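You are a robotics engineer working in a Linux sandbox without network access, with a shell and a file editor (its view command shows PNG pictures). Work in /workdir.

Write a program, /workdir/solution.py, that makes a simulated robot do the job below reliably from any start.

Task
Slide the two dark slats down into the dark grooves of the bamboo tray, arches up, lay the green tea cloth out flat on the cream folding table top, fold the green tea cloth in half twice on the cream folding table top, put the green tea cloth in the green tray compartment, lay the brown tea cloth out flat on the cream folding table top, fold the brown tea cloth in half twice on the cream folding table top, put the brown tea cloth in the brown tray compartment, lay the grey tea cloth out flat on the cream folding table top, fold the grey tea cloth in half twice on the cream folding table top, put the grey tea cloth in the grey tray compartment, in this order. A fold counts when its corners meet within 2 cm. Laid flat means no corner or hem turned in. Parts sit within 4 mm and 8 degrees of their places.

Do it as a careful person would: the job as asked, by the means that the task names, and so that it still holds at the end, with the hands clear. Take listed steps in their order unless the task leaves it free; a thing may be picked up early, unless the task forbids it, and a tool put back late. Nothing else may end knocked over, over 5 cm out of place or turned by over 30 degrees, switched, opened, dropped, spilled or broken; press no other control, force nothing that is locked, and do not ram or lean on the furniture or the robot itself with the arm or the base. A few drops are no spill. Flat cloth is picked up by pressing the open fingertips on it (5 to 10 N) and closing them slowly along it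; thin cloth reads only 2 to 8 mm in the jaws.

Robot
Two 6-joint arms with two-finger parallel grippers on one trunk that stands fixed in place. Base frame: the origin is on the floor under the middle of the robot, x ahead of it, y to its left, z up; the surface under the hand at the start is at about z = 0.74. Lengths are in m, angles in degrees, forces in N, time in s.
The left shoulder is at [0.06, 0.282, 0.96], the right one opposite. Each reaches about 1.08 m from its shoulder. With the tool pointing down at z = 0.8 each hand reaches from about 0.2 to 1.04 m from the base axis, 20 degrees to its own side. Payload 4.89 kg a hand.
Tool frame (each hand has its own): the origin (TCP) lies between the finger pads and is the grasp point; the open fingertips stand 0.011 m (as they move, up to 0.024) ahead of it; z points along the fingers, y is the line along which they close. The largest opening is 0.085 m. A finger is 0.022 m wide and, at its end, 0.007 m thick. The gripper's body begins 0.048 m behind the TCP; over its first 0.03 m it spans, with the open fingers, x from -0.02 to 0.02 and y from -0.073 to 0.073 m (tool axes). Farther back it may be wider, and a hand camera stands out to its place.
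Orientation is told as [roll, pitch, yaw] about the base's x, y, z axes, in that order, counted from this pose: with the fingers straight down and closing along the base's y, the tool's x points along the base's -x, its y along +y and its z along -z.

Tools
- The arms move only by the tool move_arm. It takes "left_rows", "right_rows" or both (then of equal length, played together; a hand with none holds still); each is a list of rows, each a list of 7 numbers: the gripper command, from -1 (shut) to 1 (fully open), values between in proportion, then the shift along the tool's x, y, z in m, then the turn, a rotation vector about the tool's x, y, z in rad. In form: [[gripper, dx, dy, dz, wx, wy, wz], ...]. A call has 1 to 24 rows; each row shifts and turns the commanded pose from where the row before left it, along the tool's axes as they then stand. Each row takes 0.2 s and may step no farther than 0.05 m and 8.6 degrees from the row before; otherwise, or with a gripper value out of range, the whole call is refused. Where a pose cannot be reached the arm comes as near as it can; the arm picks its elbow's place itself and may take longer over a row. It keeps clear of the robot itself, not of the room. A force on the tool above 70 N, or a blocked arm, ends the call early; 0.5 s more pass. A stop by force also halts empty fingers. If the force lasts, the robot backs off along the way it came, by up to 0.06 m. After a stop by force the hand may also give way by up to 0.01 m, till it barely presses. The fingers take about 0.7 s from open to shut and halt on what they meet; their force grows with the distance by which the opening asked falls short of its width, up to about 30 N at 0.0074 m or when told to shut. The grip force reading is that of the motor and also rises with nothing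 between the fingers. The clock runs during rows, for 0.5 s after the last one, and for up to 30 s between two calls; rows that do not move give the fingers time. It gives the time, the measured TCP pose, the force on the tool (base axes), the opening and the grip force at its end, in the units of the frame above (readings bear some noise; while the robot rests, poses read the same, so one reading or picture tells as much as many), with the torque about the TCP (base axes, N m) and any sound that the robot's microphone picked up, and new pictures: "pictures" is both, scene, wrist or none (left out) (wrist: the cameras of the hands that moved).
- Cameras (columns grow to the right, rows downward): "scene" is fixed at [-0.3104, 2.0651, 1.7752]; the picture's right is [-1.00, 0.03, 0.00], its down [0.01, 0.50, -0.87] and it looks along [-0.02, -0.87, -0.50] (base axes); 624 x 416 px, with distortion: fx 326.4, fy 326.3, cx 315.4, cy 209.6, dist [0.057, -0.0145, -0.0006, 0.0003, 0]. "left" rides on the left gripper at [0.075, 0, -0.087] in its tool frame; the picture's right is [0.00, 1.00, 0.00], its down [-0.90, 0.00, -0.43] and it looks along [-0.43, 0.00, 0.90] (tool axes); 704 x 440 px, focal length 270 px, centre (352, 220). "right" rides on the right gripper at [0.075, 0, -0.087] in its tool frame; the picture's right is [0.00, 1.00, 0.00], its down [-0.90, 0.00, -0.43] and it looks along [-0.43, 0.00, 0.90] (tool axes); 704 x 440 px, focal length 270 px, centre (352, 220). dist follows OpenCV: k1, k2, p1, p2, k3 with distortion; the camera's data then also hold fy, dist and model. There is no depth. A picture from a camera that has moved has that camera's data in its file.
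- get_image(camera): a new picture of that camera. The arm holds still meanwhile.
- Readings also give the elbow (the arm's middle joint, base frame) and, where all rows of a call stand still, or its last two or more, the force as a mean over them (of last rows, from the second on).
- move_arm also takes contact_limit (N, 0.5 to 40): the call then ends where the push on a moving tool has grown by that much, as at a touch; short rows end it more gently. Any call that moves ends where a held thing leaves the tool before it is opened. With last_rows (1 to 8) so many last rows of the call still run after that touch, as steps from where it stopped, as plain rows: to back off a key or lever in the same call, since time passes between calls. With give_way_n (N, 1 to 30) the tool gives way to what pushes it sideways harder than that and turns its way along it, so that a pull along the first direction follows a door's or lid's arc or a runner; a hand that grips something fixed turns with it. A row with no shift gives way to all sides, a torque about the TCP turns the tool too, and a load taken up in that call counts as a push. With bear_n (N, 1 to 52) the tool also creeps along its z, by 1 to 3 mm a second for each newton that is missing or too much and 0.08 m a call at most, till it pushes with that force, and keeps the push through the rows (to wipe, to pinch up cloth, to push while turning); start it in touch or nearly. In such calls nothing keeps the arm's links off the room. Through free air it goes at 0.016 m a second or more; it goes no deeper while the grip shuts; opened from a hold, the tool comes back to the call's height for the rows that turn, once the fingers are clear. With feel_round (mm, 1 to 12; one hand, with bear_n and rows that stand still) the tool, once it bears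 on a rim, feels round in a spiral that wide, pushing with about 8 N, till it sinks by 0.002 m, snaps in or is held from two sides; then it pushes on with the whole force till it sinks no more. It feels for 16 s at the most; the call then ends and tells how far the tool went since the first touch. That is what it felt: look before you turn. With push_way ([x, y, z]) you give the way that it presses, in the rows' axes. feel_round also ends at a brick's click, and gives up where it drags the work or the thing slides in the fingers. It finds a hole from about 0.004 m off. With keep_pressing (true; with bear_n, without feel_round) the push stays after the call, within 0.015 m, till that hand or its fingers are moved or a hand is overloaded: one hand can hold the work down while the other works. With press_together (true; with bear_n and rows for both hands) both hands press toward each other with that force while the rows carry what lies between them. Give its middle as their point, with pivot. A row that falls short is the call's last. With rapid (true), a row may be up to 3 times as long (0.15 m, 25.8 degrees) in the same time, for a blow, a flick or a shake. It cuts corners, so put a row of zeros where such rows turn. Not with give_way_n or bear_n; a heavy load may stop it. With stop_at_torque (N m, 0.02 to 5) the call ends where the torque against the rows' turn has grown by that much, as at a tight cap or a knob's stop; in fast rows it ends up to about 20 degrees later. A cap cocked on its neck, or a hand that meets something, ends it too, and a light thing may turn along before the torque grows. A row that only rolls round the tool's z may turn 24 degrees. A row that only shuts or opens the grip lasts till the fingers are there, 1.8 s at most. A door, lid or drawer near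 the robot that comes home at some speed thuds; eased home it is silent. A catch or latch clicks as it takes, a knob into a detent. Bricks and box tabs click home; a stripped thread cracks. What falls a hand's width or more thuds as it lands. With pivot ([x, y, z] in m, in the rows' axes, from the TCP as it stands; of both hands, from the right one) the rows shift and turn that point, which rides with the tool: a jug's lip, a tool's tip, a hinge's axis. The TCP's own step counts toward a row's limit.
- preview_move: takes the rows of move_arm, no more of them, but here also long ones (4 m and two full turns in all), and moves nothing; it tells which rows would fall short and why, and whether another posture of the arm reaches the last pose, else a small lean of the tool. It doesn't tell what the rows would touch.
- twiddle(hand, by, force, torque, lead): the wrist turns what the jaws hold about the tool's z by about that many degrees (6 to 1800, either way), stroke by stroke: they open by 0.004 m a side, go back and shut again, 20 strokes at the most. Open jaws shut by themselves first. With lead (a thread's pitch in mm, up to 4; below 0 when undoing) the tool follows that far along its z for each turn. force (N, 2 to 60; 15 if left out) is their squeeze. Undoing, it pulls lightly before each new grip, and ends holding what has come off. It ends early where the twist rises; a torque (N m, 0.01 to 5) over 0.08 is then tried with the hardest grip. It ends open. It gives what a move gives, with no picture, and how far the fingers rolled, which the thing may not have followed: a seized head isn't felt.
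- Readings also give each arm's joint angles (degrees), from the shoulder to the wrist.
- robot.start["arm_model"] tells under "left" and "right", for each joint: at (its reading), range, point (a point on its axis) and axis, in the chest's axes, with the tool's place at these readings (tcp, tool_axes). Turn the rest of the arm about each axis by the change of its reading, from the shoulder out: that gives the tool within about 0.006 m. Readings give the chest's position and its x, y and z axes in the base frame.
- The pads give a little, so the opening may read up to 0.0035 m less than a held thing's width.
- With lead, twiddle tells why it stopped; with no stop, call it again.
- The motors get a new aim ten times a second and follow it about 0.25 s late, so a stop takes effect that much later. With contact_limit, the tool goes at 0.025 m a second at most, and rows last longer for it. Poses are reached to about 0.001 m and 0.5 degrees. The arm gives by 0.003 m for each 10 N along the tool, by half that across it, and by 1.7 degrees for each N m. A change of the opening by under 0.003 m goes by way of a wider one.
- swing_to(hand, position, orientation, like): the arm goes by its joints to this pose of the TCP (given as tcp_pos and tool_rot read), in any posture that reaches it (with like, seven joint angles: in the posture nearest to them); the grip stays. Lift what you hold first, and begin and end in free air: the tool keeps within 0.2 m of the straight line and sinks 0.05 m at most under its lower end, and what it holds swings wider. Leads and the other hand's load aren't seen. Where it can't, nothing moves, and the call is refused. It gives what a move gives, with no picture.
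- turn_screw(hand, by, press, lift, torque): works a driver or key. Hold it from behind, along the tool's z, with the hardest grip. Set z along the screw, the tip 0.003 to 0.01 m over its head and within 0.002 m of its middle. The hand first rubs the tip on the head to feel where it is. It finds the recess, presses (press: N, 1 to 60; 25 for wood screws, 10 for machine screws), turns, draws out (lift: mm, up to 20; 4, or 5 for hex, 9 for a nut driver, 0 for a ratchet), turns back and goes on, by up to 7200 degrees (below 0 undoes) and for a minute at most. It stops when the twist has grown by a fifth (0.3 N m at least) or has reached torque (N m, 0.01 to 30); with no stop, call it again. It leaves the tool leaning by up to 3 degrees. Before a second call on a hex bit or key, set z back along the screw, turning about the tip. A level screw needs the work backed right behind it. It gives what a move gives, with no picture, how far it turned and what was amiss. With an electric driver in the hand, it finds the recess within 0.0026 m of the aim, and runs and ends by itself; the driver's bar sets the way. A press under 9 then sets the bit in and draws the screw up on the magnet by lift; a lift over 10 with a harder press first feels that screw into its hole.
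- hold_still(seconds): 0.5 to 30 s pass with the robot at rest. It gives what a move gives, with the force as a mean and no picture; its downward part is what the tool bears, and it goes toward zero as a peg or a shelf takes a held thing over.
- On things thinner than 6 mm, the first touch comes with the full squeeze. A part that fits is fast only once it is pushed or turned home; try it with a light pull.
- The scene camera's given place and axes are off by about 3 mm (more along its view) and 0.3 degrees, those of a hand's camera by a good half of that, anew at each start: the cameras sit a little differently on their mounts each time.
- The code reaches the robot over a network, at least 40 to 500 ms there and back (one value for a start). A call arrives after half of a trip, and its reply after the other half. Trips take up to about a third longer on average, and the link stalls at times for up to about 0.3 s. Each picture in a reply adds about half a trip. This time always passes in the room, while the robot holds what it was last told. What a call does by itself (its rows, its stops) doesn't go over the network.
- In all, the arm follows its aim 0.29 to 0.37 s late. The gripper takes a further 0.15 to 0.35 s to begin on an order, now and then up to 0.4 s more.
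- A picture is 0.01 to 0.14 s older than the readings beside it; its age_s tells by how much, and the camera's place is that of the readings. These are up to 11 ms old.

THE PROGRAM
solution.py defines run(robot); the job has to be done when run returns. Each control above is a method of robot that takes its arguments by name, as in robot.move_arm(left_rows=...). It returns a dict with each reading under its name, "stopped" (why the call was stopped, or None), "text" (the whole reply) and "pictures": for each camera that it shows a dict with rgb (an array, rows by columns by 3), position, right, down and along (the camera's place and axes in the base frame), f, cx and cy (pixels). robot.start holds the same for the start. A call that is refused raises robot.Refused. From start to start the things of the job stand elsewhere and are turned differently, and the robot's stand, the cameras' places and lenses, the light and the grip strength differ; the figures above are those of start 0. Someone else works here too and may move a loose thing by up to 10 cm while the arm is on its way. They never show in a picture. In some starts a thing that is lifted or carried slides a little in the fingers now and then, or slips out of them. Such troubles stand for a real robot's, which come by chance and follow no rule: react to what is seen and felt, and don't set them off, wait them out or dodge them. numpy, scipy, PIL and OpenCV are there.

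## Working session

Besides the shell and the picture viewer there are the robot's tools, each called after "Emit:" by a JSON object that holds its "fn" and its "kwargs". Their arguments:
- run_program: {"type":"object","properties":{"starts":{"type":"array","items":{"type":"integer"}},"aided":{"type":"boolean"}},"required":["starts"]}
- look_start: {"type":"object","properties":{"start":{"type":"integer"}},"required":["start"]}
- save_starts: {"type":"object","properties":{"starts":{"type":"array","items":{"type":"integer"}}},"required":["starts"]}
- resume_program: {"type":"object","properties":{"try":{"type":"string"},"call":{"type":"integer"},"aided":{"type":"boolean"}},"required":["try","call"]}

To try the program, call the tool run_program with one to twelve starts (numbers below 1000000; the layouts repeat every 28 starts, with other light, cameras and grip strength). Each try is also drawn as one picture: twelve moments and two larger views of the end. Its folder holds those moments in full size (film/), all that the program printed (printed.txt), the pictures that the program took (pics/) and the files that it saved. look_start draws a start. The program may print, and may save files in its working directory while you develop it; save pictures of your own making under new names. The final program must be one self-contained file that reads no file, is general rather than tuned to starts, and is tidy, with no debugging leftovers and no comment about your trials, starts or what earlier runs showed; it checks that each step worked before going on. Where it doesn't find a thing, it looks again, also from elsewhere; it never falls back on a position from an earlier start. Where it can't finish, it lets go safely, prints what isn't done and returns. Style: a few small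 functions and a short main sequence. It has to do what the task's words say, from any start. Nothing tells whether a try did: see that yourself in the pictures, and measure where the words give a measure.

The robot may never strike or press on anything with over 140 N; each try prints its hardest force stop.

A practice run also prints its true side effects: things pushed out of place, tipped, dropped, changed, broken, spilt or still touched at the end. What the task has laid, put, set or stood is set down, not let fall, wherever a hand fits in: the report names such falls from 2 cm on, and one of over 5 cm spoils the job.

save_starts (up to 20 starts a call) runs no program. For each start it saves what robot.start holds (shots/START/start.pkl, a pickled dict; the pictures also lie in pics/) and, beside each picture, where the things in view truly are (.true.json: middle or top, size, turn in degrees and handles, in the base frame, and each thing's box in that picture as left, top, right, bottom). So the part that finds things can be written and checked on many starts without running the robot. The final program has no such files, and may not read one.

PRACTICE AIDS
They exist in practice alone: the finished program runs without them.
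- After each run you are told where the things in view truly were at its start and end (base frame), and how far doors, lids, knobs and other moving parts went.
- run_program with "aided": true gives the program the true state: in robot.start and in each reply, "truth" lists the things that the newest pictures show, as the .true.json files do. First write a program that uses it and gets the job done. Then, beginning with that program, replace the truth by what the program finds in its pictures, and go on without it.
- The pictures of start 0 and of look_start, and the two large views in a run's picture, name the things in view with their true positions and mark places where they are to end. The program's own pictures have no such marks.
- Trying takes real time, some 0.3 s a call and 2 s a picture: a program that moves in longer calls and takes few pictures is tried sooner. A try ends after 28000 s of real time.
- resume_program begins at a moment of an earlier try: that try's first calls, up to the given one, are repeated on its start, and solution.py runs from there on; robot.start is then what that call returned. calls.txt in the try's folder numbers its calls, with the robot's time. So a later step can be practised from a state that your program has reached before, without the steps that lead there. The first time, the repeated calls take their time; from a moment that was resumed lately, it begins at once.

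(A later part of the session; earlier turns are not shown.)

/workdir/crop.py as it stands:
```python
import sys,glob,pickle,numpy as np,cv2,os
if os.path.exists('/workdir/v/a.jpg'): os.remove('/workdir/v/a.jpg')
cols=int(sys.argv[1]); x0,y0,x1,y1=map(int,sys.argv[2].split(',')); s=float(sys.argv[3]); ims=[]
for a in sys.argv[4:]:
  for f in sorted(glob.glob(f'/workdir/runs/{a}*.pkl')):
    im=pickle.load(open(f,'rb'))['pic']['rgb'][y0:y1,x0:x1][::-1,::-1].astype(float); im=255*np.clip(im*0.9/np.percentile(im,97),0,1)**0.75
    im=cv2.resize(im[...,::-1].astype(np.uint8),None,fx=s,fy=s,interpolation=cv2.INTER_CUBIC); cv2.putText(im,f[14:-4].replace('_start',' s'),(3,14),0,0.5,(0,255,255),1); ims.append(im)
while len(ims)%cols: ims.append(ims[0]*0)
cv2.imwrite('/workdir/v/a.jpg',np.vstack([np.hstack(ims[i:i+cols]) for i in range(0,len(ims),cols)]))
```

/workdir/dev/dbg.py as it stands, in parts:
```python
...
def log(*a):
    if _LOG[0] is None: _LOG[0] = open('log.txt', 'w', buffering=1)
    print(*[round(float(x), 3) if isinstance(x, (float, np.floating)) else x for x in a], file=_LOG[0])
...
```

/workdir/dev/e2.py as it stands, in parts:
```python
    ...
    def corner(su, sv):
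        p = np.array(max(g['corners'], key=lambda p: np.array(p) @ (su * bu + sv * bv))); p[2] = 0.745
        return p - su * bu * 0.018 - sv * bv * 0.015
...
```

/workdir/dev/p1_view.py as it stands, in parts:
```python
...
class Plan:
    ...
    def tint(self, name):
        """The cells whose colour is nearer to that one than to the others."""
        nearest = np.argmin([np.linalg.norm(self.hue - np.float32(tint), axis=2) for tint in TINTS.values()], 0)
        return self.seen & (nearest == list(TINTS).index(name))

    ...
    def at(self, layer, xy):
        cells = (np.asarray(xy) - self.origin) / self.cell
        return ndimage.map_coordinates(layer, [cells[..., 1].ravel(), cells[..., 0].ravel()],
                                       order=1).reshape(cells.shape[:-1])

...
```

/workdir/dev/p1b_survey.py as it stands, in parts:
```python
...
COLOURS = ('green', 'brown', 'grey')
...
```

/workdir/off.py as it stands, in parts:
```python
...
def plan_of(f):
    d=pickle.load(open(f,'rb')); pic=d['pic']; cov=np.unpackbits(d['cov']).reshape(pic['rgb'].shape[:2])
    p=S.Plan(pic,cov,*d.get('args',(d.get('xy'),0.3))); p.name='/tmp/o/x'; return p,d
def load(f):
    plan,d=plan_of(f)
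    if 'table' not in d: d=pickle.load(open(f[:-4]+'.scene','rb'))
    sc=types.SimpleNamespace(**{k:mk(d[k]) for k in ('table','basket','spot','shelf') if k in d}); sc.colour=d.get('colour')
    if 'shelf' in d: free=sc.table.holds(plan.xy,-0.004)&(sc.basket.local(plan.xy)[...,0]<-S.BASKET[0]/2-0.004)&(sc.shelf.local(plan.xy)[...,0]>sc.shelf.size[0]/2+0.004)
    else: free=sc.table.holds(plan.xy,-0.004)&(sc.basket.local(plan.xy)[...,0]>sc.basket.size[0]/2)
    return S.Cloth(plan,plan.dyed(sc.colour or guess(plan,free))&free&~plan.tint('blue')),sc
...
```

View /workdir/v/a.jpg

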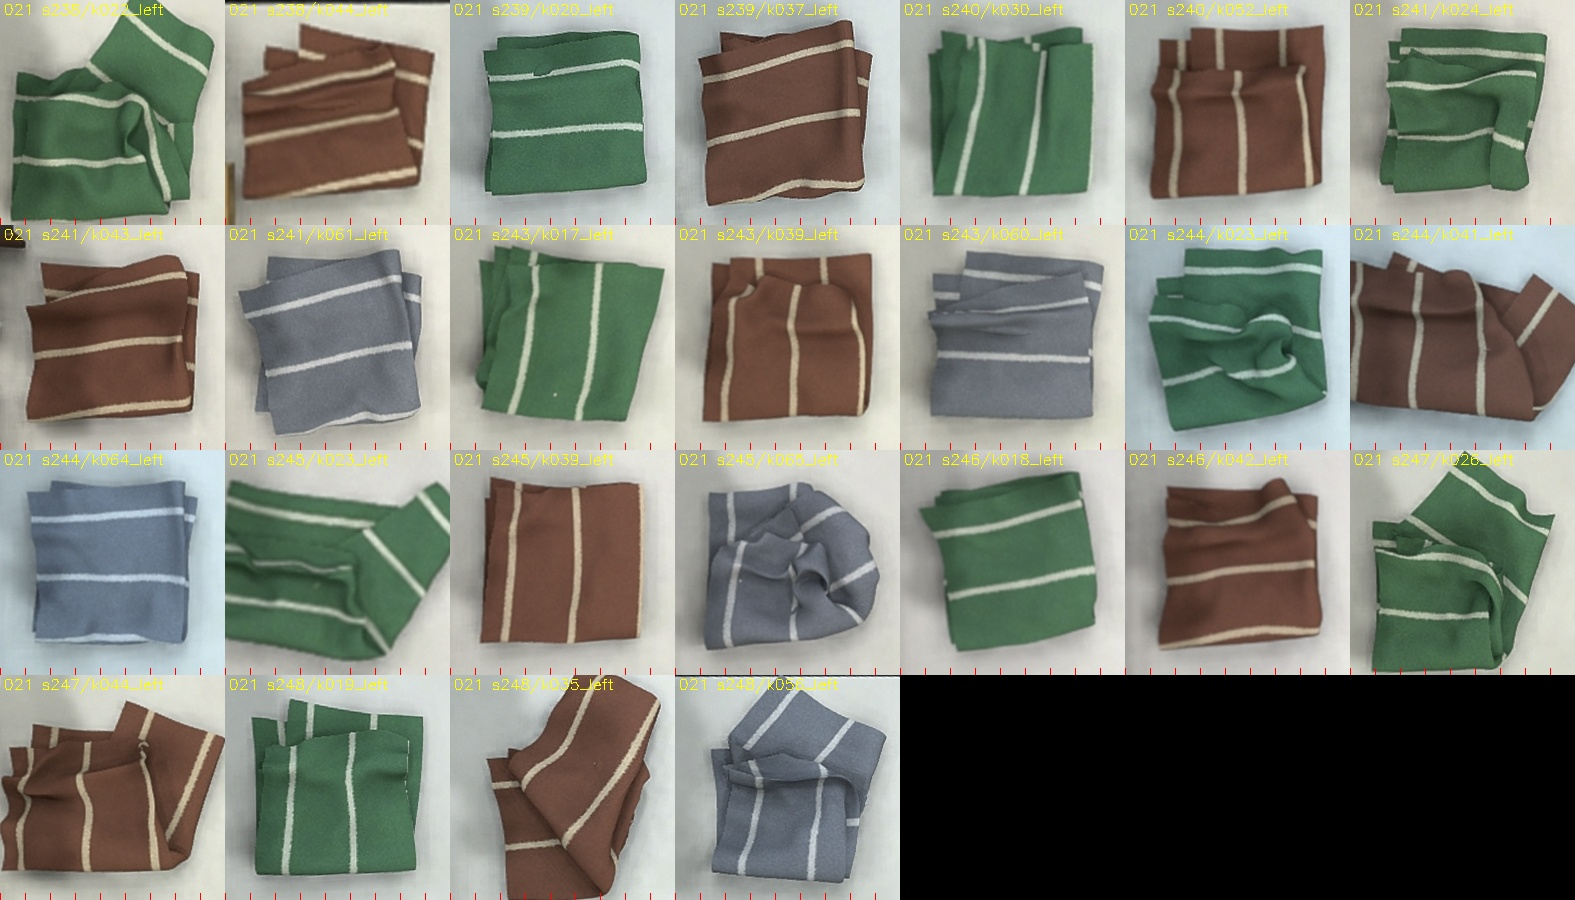

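View /workdir/v/b.jpg

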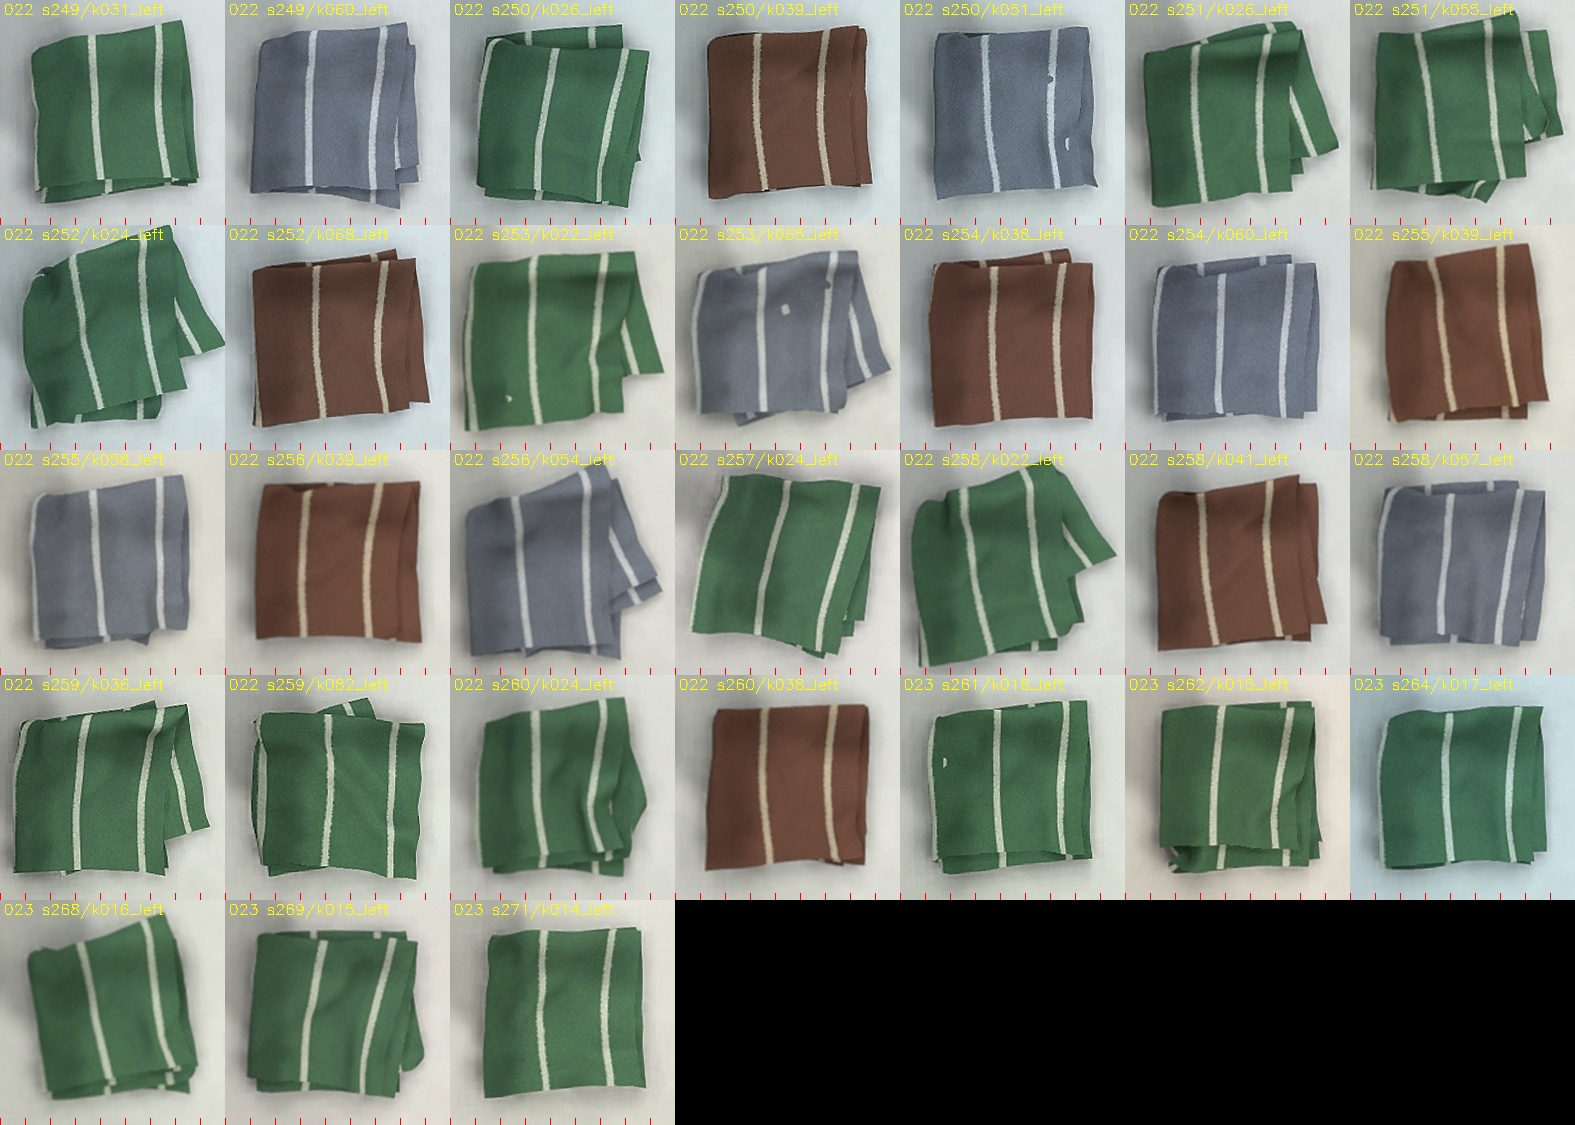

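```bash
cd /workdir; sed -n '/^def lay_doubled/,/^def take_folded/p' dev_bak12/p5_fold.py; echo ------; sed -n '/^def middle_poses/,/^def look_at_strip/p' dev_bak13/p5_fold.py; diff <(sed -n '/^def press/,/^def lay_path/p' dev_bak12/p4_cloth.py) <(sed -n '/^def press/,/^def lay_path/p' dev/p4_cloth.py); for r in 022 023 024; do echo $r; grep -h -A8 "^room" runs/${r}_start*/log.txt | grep "^room\|^pinch" | sed "s/\[.*//; s/pinch {'right'://; s/'left'://; s/}//" | tr '\n' ' '; echo; done
```

```text
def lay_doubled(arms, goals, line, new, slope, gap):
    """Lifts the pinched fold line till both halves hang, and draws them down the slope till the line is at the new box."""
    along, height, lean = slope[0]
    ways = {hand: [] for hand in goals}
    for share in np.linspace(0, 1, 4):
        frame = Box(line.centre + share * (new.place(along, 0) - line.centre), line.angle + share * (new.angle - line.angle), line.size)
        for hand, way in stepped(goals, line, frame, [(0, height, share * lean)]).items():
            ways[hand] += way
    if not (arms.move(ways, step=0.035) and arms.move(stepped(goals, line, new, slope[1:]), step=0.03)):
        return False
    if len(holding(arms, goals)) < 2:
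        return False
    arms.play({hand: [shifted(arms.aim[hand], 0.36 * gap * k * new.axes[0], 0.36 * gap * k) for k in (0.3, 0.7, 1, 1, 1)]
               for hand in goals}, dict.fromkeys(goals, gap))
    return arms.move(stepped(goals, line, new, ((-0.03, 0.015, 43), (-0.04, 0.035, 43))), step=0.01)


def fold_first(arms, scene, cloth):
    """Doubles the flat cloth across its stripes, between the middles of two hems; gives the strip if it is neat."""
    across = np.degrees(np.angle(grain(cloth.stripes * (cloth.depth > 0.008)))) / 2
    is_turned = abs(wrap(across - scene.spot.angle, 180)) > 45
    log('class', is_turned, METHOD); is_turned &= not METHOD  #dbg
    corners = cloth.corners(scene.spot.angle + 90 * is_turned)[1]
    hems = {'right': cloth.arc(corners[0], corners[3]), 'left': cloth.arc(corners[1], corners[2])}
    middles = {hand: hem[np.argmin(np.abs(np.linalg.norm(hem - hem[0], axis=1) - np.linalg.norm(hem - hem[-1], axis=1)))]
               for hand, hem in hems.items()}
    along = unit(middles['left'] - middles['right'])
    line = Box((middles['left'] + middles['right']) / 2, bearing(along) - 90, (SIDE, SIDE))
    new = Box(scene.spot.place(-0.01, 0.105), scene.spot.angle - 90, line.size)
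    goals = edge_poses(scene, {'right': middles['right'] + 0.014 * along, 'left': middles['left'] - 0.014 * along})
    if goals: draw(cloth.plan.name, cloth, list(goals.values()))  #dbg
    if not goals:
        lift_by_one(arms, scene, cloth, cloth.sharp_points())
    elif len(pinch(arms, goals)) == 2 and lay_doubled(arms, goals, line, new, FIRST_SLOPE, 0.014):
        strip = look_at_cloth(arms, scene, new.place(0.065, 0), 0.36)
        return strip if is_rectangle(strip, scene.spot.angle, (SIDE, SIDE / 2)) else None
    put_down(arms, scene)


def pinch_layers(arms, goals):
    """Pinches up both layers of the strip; if only the upper one comes, spreads it again and tries once more."""
    for is_last in (False, True):
        if len(pinch(arms, goals, gap=0.042, force=10)) < 2:
            return False
        if is_last or arms.width('left') + arms.width('right') > 0.0047:
            return True
        arms.move({hand: [raised(p, 0.006)] for hand, p in goals.items()}, step=0.01)
        smooth_out(arms, goals, 0.046)


def fold_second(arms, scene, strip):
    """Doubles the strip across its middle, with the left hand leaning away from the right; gives the square if it is neat."""
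    box, corners = strip.corners(scene.spot.angle)
    line = Box(np.mean([tip.xy for tip in corners], 0), bearing(corners[1].xy + corners[2].xy - corners[0].xy - corners[3].xy), box.size)
    row = line.place(0, np.arange(-0.1, 0.1, 0.001))
    row = row[strip.plan.at(strip.depth, row) > 0.009]
    line.centre = row.mean(0)
    for lean in range(6, 40, 2):
        goals = {'right': tilted(row[5], line.angle + 90, 0), 'left': tilted(row[-1], line.angle - 90, lean)}
        if room_between(goals, 0.042) > 0.017:
            break
    draw(strip.plan.name, strip, list(goals.values())); log('room', lean, [reaches(h, p) for h, p in goals.items()])  #dbg
    new = Box(scene.spot.place(-0.035, 0.04), scene.spot.angle, line.size)
    if pinch_layers(arms, goals) and lay_doubled(arms, goals, line, new, SECOND_SLOPE, 0.018):
        return look_at_square(arms, scene)
    put_down(arms, scene)


def look_at_square(arms, scene):
    square = look_at_cloth(arms, scene, scene.spot.place(0.03, 0.04), 0.28)
    side_photo(arms, scene, square)  #dbg
    return square if is_rectangle(square, scene.spot.angle, (SIDE / 2, SIDE / 2)) else None


def take_folded(arms, scene, square):
------
def middle_poses(scene, strip):
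    """The box along the strip, and the hands' poses at both ends of the line across its middle, the left one leaning away."""
    box, corners = strip.corners(scene.spot.angle)
    line = Box(np.mean([tip.xy for tip in corners], 0), bearing(corners[1].xy + corners[2].xy - corners[0].xy - corners[3].xy), box.size)
    row = line.place(0, np.arange(-0.1, 0.1, 0.001))
    row = row[strip.plan.at(strip.depth, row) > 0.009]
    line.centre = row.mean(0)
    for lean in range(6, 40, 2):
        goals = {'right': tilted(row[5], line.angle + 90, 0), 'left': tilted(row[-1], line.angle - 90, lean)}
        if room_between(goals, 0.042) > 0.017:
            break
    draw(strip.plan.name, strip, list(goals.values())); log('room', lean, [reaches(h, p) for h, p in goals.items()])  #dbg
    return line, goals


def fold_second(arms, scene, strip):
    """Doubles the strip across its middle once both its layers are pinched up evenly; gives the square if it is neat."""
    for gap in (0.036, 0.038, 0.034, 0.036, 0.038):
        line, goals = middle_poses(scene, strip)
        if len(pinch(arms, goals, gap=gap, force=10)) == 2 and 0.0028 < arms.width('right') < 0.006:
            new = Box(scene.spot.place(-0.035, 0.04), scene.spot.angle, line.size)
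            if lay_doubled(arms, goals, line, new, SECOND_SLOPE, 0.018):
                return look_at_square(arms, scene)
            return put_down(arms, scene)
        arms.move({hand: [raised(p, 0.006)] for hand, p in goals.items()}, step=0.01)
        smooth_out(arms, goals, gap + 0.006)
        strip = look_at_strip(arms, scene)
        if not strip:
            break


def look_at_strip(arms, scene):
36c36
<         nip(arms, {hand: 0.3 * give(goals, hand) for hand in empty}, gap, min(10, force + 1.5 * retry))
---
>         nip(arms, {hand: 0.3 * give(goals, hand) for hand in empty}, gap, force + 1.5 * retry)
022
room 14   3.6,  3.1 room 14   4.7,  7.2 room 14   8.8,  3.4 room 14   2.9,  4.2 room 14   3.5,  4.8 room 12   3.2,  2.6 room 16   9.5,  8.4 room 14   9.6,  2.7 room 14   9.0,  2.2 room 14   5.5,  2.6 room 14   8.4,  3.1 room 16   8.7,  2.9 room 14   4.5,  5.7 room 16   8.2,  8.0 room 14   2.4,  2.4 room 14   8.3,  2.7 room 14   4.3,  2.7 room 14   5.3,  4.1 room 14   8.1,  2.3 room 14   4.2,  3.4 room 14   4.2,  3.8 room 14   7.9,  2.9 room 14   4.5,  4.2 room 14   8.5,  3.2 room 16   3.6,  3.6 room 6   2.4,  5.9 room 14   8.9,  2.5 room 14   4.1,  3.4 room 14   4.6,  3.4 room 14   8.9,  2.5 room 14   7.8,  3.7 room 16   4.0,  1.9 room 14   4.0,  3.8 
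023
room 16   3.7,  2.1 room 12   2.9,  4.6 room 14   8.4,  2.8 room 16   7.8,  3.4 room 16   3.1,  2.6 room 14   4.5,  2.1 room 14   4.4,  3.2 room 14   3.0,  3.4 room 14   2.4,  2.8 room 16   1.7,  3.1 room 16   3.6,  4.1 room 14   2.1,  3.1 room 14   2.2,  3.4 room 12   2.7,  7.9 room 16   3.8,  2.5 room 16   3.5,  2.3 room 14   2.5,  4.0 room 16   3.4,  8.2 room 14   3.1,  1.5 room 14   2.5,  2.5 room 16   3.9,  3.0 
024
room 14   5.5,  2.3 room 16   3.9,  2.2 room 16   4.4,  2.3 room 16   3.9,  2.3 room 14   2.7,  2.3 room 12   3.0,  2.0 room 14   3.6,  2.6 room 14   2.5,  2.4 room 14   2.3,  3.0 room 14   2.4,  2.7 room 14   3.7,  3.0 room 10   2.2,  2.9 room 8   2.7,  4.0 room 8   2.0,  2.5 room 6   2.5,  3.6 room 10   2.2,  3.7 room 14   2.4,  3.7 room 14   4.5,  2.2 room 16   4.9,  1.6 room 14   4.8,  3.2 room 14   5.5,  2.9 room 14   2.9,  1.8 room 10   2.5,  2.2 room 12   3.9,  7.9 room 14   3.7,  2.4 room 14   6.0,  2.5 room 16   3.9,  7.9 room 12   2.7,  3.4 room 12   2.2,  3.7 room 14   2.5,  6.8 room 14   4.1,  7.2 
```

```bash
cd /workdir; rm -f v/a.jpg v/b.jpg; python3 - <<'E' > /tmp/n.txt
import pickle,glob,re
R=[r for r in pickle.load(open('/tmp/crease.pkl','rb')) if r[0][:3]=='022' and 2.8<r[4][0]<6]
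a=[];b=[]
for r in R:
    L=open(f'runs/{r[0]}/log.txt').read(); L=L[L.index(r[2]+'_left area'):]
    s=re.search(r'(k\d+)_side',L); t=re.search(r'(k\d+)_right intray',L)
    if s: a.append(f'{r[0]}/{s[1]}')
    if t and int(t[1][1:])-int(r[2][1:])<12: b+=[f'{r[0]}/{r[2]}',f'{r[0]}/{t[1]}']
print(' '.join(a)); print(' '.join(b))
E
python3 zoom.py v/b.jpg 6 0.1 260 $(sed -n 2p /tmp/n.txt); python3 crop.py 4 190,60,520,280 1.2 $(sed -n 1p /tmp/n.txt)
```

```text
(no output)
```

View /workdir/v/a.jpg

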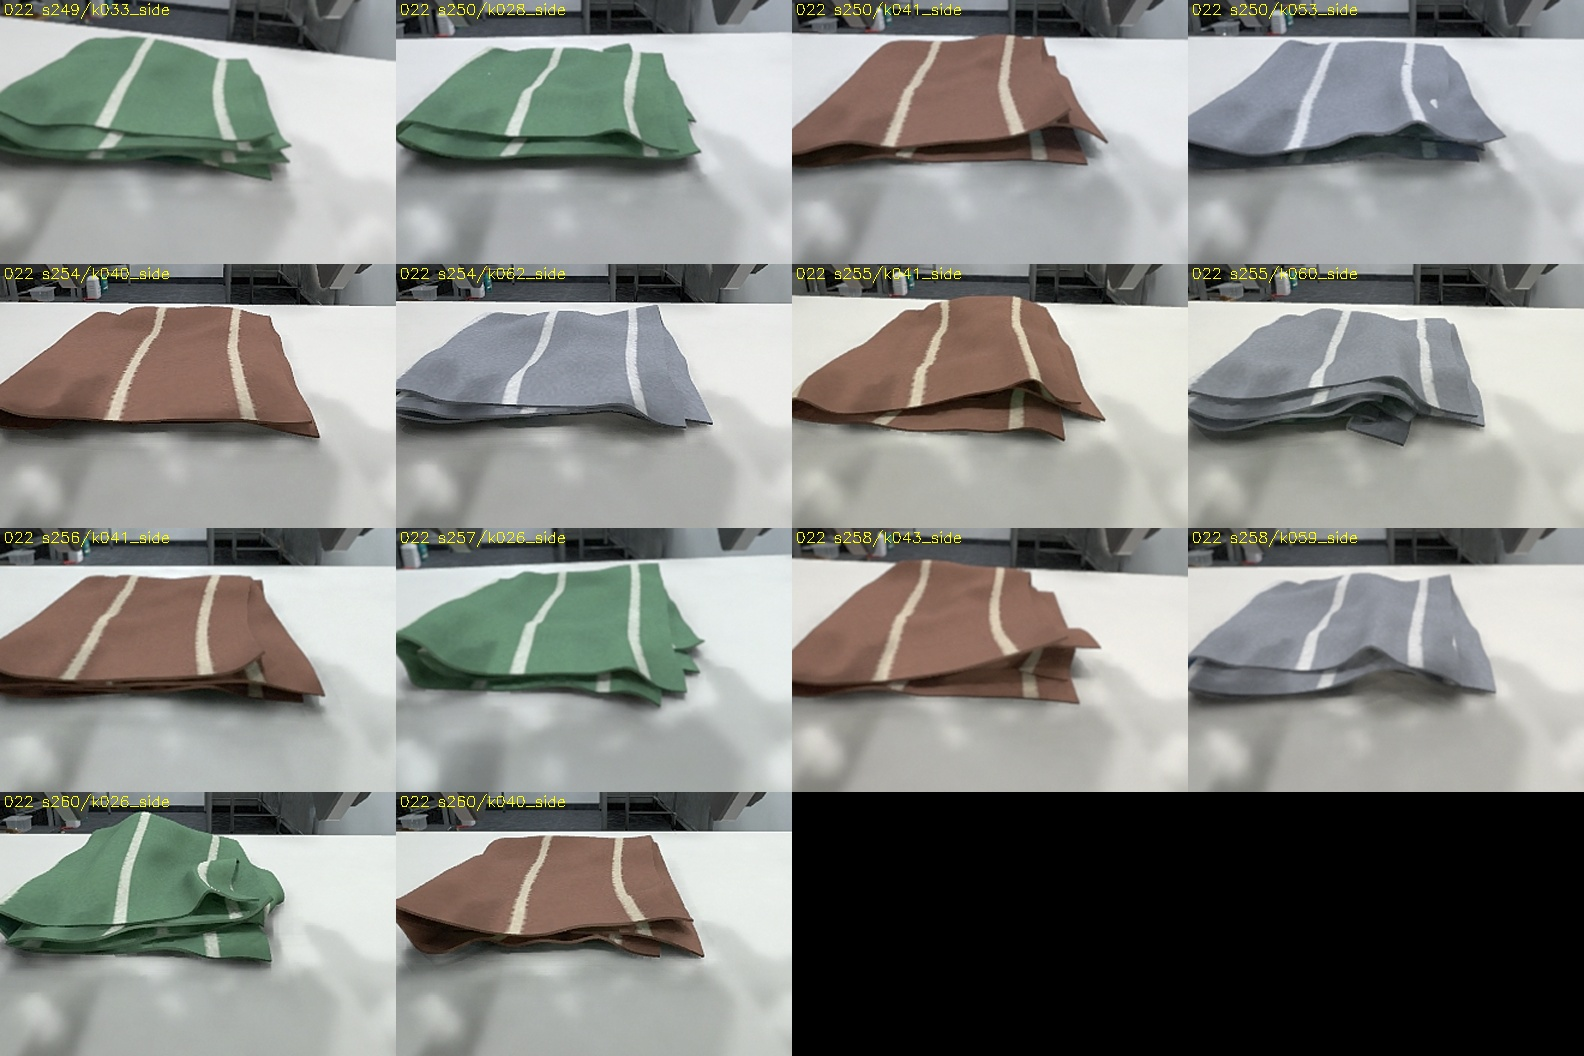

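View /workdir/v/b.jpg

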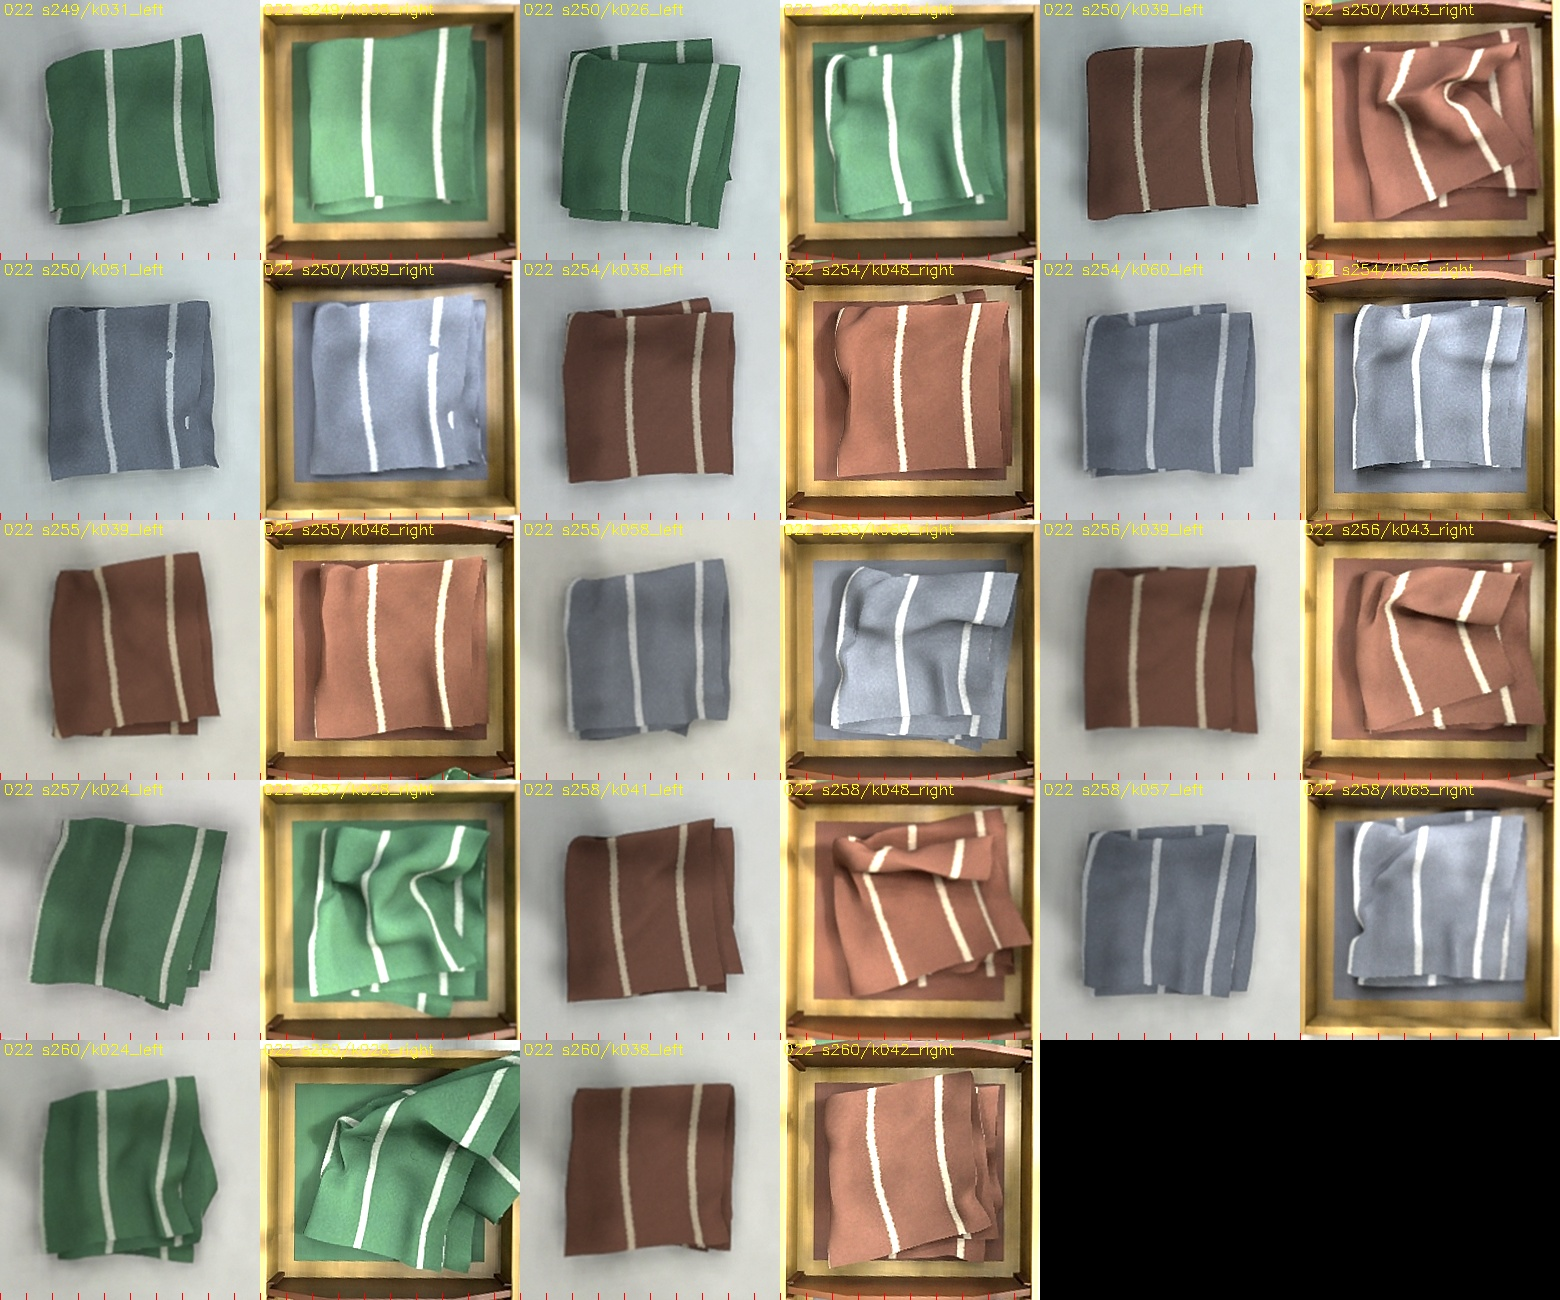

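```bash
cd /workdir
sed -n '1,62p' dev/p1b_survey.py; grep -n "k026\|k027\|k028" -B1 runs/027_start287/log.txt | cut -c1-150
```

```text
# ---------------------------------------------------------------- the tray and the table

COLOURS = ('green', 'brown', 'grey')
TRAY = (0.182, 0.502)
FLOOR = 0.007                       # of the tray, over the table
PAD = (0.145, 0.135)                # the coloured patch in a compartment
PITCH = 0.165                       # from one compartment to the next
TABLE = (1.2, 0.69)
OVERHEAD = 0.26                     # slats and grooves are seen from the same height, so that the camera's errors cancel
AWAY = pose((0.6, 0.36), 0.3, -60)  # where the left hand waits while the right one surveys


def patches(plan, mask, least, speck=1):
    """The cells of each patch of the mask that has at least that area."""
    labels, count = ndimage.label(opened(mask, speck))
    return [labels == k for k in 1 + np.flatnonzero(np.bincount(labels.ravel())[1:] * plan.cell ** 2 > least)]


def find_pads(plan):
    """The boxes of the coloured patches that are seen whole within the tray's bamboo, by colour."""
    pads = {}
    for hole in patches(plan, plan.seen & ~plan.tint('bamboo'), 0.85 * np.prod(PAD), 5):
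        hue = np.median(plan.hue[hole], 0)
        points = plan.xy[blob(hole & (np.linalg.norm(plan.hue - hue, axis=2) < 0.14), 2, 2)]
        box = box_round(points, 0) if len(points) else None
        if box and np.allclose(sorted(box.size), sorted(PAD), atol=0.008):
            pads[min(COLOURS, key=lambda colour: np.linalg.norm(hue - TINTS[colour]))] = Box(points.mean(0), box.angle, PAD)
    return pads


def tray_angle(a, b):
    """The bearing across the tray, given two points along it, such that its second axis points to the robot."""
    return bearing((a - b) * np.sign(np.linalg.norm(b) - np.linalg.norm(a))) - 90


def find_tray(arms, scene):
    """Finds the tray, first roughly by its bamboo and then from above, and the order of its compartments."""
    pic = arms.picture('right')
    plan = Plan(pic, hidden(pic, arms, 'right'), arms.aim['right'], 0.5, FLOOR, 0.002)
    for elsewhere in product((0.55, 0.72), (-0.25, -0.05, -0.45)):
        bamboo = cluster(plan.tint('bamboo'), 8)
        xy, angle = np.array(elsewhere), 0
        if bamboo.sum() * plan.cell ** 2 > 0.006:
            box = box_round(plan.xy[bamboo], 0)
            xy, angle = box.centre, tray_angle(box.centre, box.centre + 0.01 * box.axes[np.argmax(box.size)])
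        plan = look(arms, 'right', xy, 0.42, angle, 0.45, FLOOR, 0.0015, {'left': AWAY})
        pads = {colour: pad.centre for colour, pad in find_pads(plan).items()}
        if len(pads) == 3:
            ends = max(combinations(pads.values(), 2), key=lambda pair: dist(*pair))
            scene.tray = Box(np.mean(ends, 0), tray_angle(*ends), TRAY)
            scene.places = {colour: PITCH * round(scene.tray.local(xy)[1] / PITCH) for colour, xy in pads.items()}
            return
    raise Trouble('the tray is not to be seen')


def sight_tray(arms, scene, along):
    """Looks straight down on the tray at that place along it, and corrects its box by the nearest empty compartments."""
    is_found = False
    for height in (OVERHEAD, 0.42, OVERHEAD, 0.5, OVERHEAD):
        tray = scene.tray
199-  #165 t333 n4 1.7/1s R 0.555 -0.067 h0.138 y46 l10 w85.2
200:k026_right tray 2 [ 632.271 -220.231] 45.345
--
209-  #173 t348 n8 2.5/12s R 0.615 -0.012 h0.155 y-45 l0 w3.0
210:HANG k027_hang
--
216-  #180 t360 n8 2.5/2s R 0.554 -0.065 h0.138 y45 l10 w85.1
217:k028_right intray 136.396 0.0
```

```bash
cd /workdir; sed -n '62,93p' dev/p1b_survey.py; rm -f v/a.jpg; cat > td.py <<'E'
import sys,re,glob,numpy as np,cv2,off
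S=off.S
def cases(run):
    out=[]
    for d in sorted(glob.glob(f'runs/{run}_start*')):
        b=None;n=0
        for l in open(d+'/log.txt'):
            m=re.match(r'(k\d+)_right tray',l)
            if m: b=m[1]
            m=re.match(r'(k\d+)_right intray',l)
            if m: out.append((d,b,m[1],S.COLOURS[n]))
            if l.startswith('PLACED'): n+=1
    return out
def view(plan,layer,c,half,n):
    g=np.stack(np.meshgrid(np.linspace(-half,half,n),np.linspace(half,-half,n)),-1)
    return plan.at(layer*1.,c+g@(np.array([[1,1],[-1,1]])/2**.5))
if __name__=='__main__':
  ims=[]
  for d,b,a,col in cases(sys.argv[1])[:28]:
    B,_=off.plan_of(f'{d}/{b}_right.pkl'); A,da=off.plan_of(f'{d}/{a}_right.pkl'); c=np.array(da['args'][0])
    dd=B.at(B.dark,A.xy)-A.dark; bam=A.tint('bamboo'); off0=np.median(dd[bam]); dd-=off0
    mid=np.linalg.norm(A.xy-c,axis=2)<0.04
    print(d[5:],a,col,round(off0,2),np.percentile(dd[mid],[5,50]).round(2),np.median(A.hue[mid],0).round(2),np.median(B.hue[mid],0).round(2))
    im=np.clip(128+view(A,dd,c,0.1,220)*350,0,255).astype(np.uint8); cv2.putText(im,d[-3:]+' '+col,(3,14),0,0.5,255,1); ims.append(im)
  cv2.imwrite('v/a.jpg',np.vstack([np.hstack(ims[i:i+7]) for i in range(0,28,7)]))
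E
python3 td.py 027
```

```text
        tray = scene.tray
        if is_found and height > OVERHEAD:
            continue
        plan = look(arms, 'right', tray.place(0, along), height, tray.angle, 0.75 * height, FLOOR)
        pads = sorted(((scene.places[colour], pad) for colour, pad in find_pads(plan).items()),
                      key=lambda pair: abs(pair[0] - along))[:2]
        if pads:
            middles = [pad.centre for _, pad in pads]
            angle = tray_angle(*middles) if len(pads) > 1 else tray.angle + wrap(pads[0][1].angle - tray.angle, 90)
            scene.tray = Box(np.mean([pad.centre - place * heading(angle + 90) for place, pad in pads], 0), angle, TRAY)
            is_found = True
            log(plan.name, 'tray', len(pads), scene.tray.centre * 1000, scene.tray.angle)  #dbg
        if is_found and height == OVERHEAD and dist(scene.tray.place(0, along), tray.place(0, along)) < 0.008:
            return plan
    raise Trouble("the tray's compartments are not to be seen")


def find_table(arms, scene):
    """Finds the table's front edge, to the left of the tray."""
    tray = scene.tray
    for along in (0.4, 0.5, 0.3):
        plan = look(arms, 'left', tray.place(along, 0.2), 0.46, tray.angle - 180, 0.5, 0., 0.002)
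        top = blob(plan.seen & (plan.dark < 0.7), 4, 3)
        lines = tray.place(*np.meshgrid(along + np.linspace(-0.15, 0.25, 40), np.arange(0.65, 0.1, -0.002), indexing='ij'))
        edge = lines[np.arange(40), np.argmax(plan.at(top * 1., lines) > 0.5, 1)]
        dx, dy, *point = cv2.fitLine(np.float32(edge * 1000), cv2.DIST_L1, 0, 0.01, 0.001).ravel()
        line = Box(np.array(point) / 1000, tray.angle + wrap(bearing((dx, dy)) - tray.angle, 180), (2, 0.008))
        if np.sum(line.holds(edge) & (plan.at(plan.seen * 1., edge + 0.015 * tray.axes[1]) > 0.5)) > 20:
            end = line.local(tray.centre)[0] - TRAY[0] / 2 - 0.02
            scene.table = Box(line.place(end + TABLE[0] / 2, -TABLE[1] / 2 - 0.003), line.angle, TABLE)
            return
    raise Trouble("the table's edge is not to be seen")Traceback (most recent call last):
  File "/workdir/td.py", line 23, in <module>
    print(d[5:],a,col,round(off0,2),np.percentile(dd[mid],[5,50]).round(2),np.median(A.hue[mid],0).round(2),np.median(B.hue[mid],0).round(2))
                                                                                                                      ~~~~~^^^^^
IndexError: boolean index did not match indexed array along axis 0; size of axis is 390 but size of corresponding boolean axis is 400
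```

View /workdir/v/a.jpg

```text
The path /workdir/v/a.jpg does not exist. Please provide a valid path.
```

```bash
cd /workdir; sed -i 's/np.median(B.hue\[mid\],0)/np.median(B.hue[np.linalg.norm(B.xy-c,axis=2)<0.04],0)/' td.py; python3 td.py 027
```

```text
027_start287 k028 green -0.03 [-0.23 -0.08] [-0.34 -0.24] [-0.36 -0.28]
027_start287 k068 brown -0.02 [-0.17 -0.04] [ 0.36 -0.15] [ 0.39 -0.19]
027_start288 k025 green -0.02 [-0.16 -0.07] [-0.35 -0.22] [-0.37 -0.26]
027_start288 k038 brown -0.02 [-0.29 -0.06] [ 0.36 -0.15] [ 0.39 -0.17]
027_start289 k031 green -0.03 [-0.16 -0.08] [-0.34 -0.24] [-0.36 -0.27]
027_start289 k045 brown -0.02 [-0.18 -0.06] [ 0.36 -0.16] [ 0.39 -0.18]
027_start289 k065 grey -0.01 [-0.27 -0.13] [-0.06  0.1 ] [-0.05  0.11]
027_start290 k040 green -0.01 [-0.24 -0.08] [-0.35 -0.25] [-0.37 -0.28]
027_start290 k055 brown -0.01 [-0.35 -0.09] [ 0.36 -0.15] [ 0.39 -0.18]
027_start290 k071 grey -0.29 [-0.23 -0.04] [-0.06  0.1 ] [-0.05  0.11]
027_start291 k031 green -0.0 [-0.21 -0.08] [-0.33 -0.22] [-0.36 -0.25]
027_start291 k043 brown -0.02 [-0.12 -0.05] [ 0.35 -0.14] [ 0.38 -0.18]
027_start291 k061 grey -0.05 [-0.29 -0.1 ] [-0.05  0.1 ] [-0.05  0.1 ]
027_start292 k046 green -0.02 [-0.47 -0.12] [-0.34 -0.26] [-0.35 -0.28]
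027_start292 k064 brown -0.01 [-0.28 -0.07] [ 0.37 -0.16] [ 0.4  -0.19]
027_start293 k029 green -0.02 [-0.25 -0.07] [-0.35 -0.24] [-0.37 -0.27]
027_start293 k044 brown -0.03 [-0.21 -0.04] [ 0.36 -0.15] [ 0.39 -0.18]
027_start293 k067 grey -0.04 [-0.23 -0.12] [-0.05  0.1 ] [-0.05  0.1 ]
027_start294 k027 green -0.02 [-0.19 -0.08] [-0.34 -0.22] [-0.36 -0.26]
027_start294 k042 brown -0.02 [-0.16 -0.05] [ 0.36 -0.15] [ 0.39 -0.18]
027_start295 k028 green -0.02 [-0.14 -0.07] [-0.35 -0.24] [-0.38 -0.27]
027_start295 k042 brown -0.02 [-0.39 -0.05] [ 0.37 -0.16] [ 0.4  -0.19]
027_start295 k056 grey -0.03 [-0.31 -0.12] [-0.06  0.1 ] [-0.06  0.1 ]
027_start296 k062 green -0.01 [-0.14 -0.08] [-0.35 -0.23] [-0.37 -0.27]
027_start297 k052 green -0.02 [-0.3  -0.08] [-0.34 -0.25] [-0.37 -0.28]
027_start297 k064 brown -0.02 [-0.17 -0.06] [ 0.37 -0.17] [ 0.4  -0.19]
027_start298 k033 green -0.02 [-0.12 -0.07] [-0.34 -0.23] [-0.36 -0.27]
027_start298 k050 brown -0.03 [-0.09 -0.04] [ 0.37 -0.16] [ 0.4  -0.19]
```

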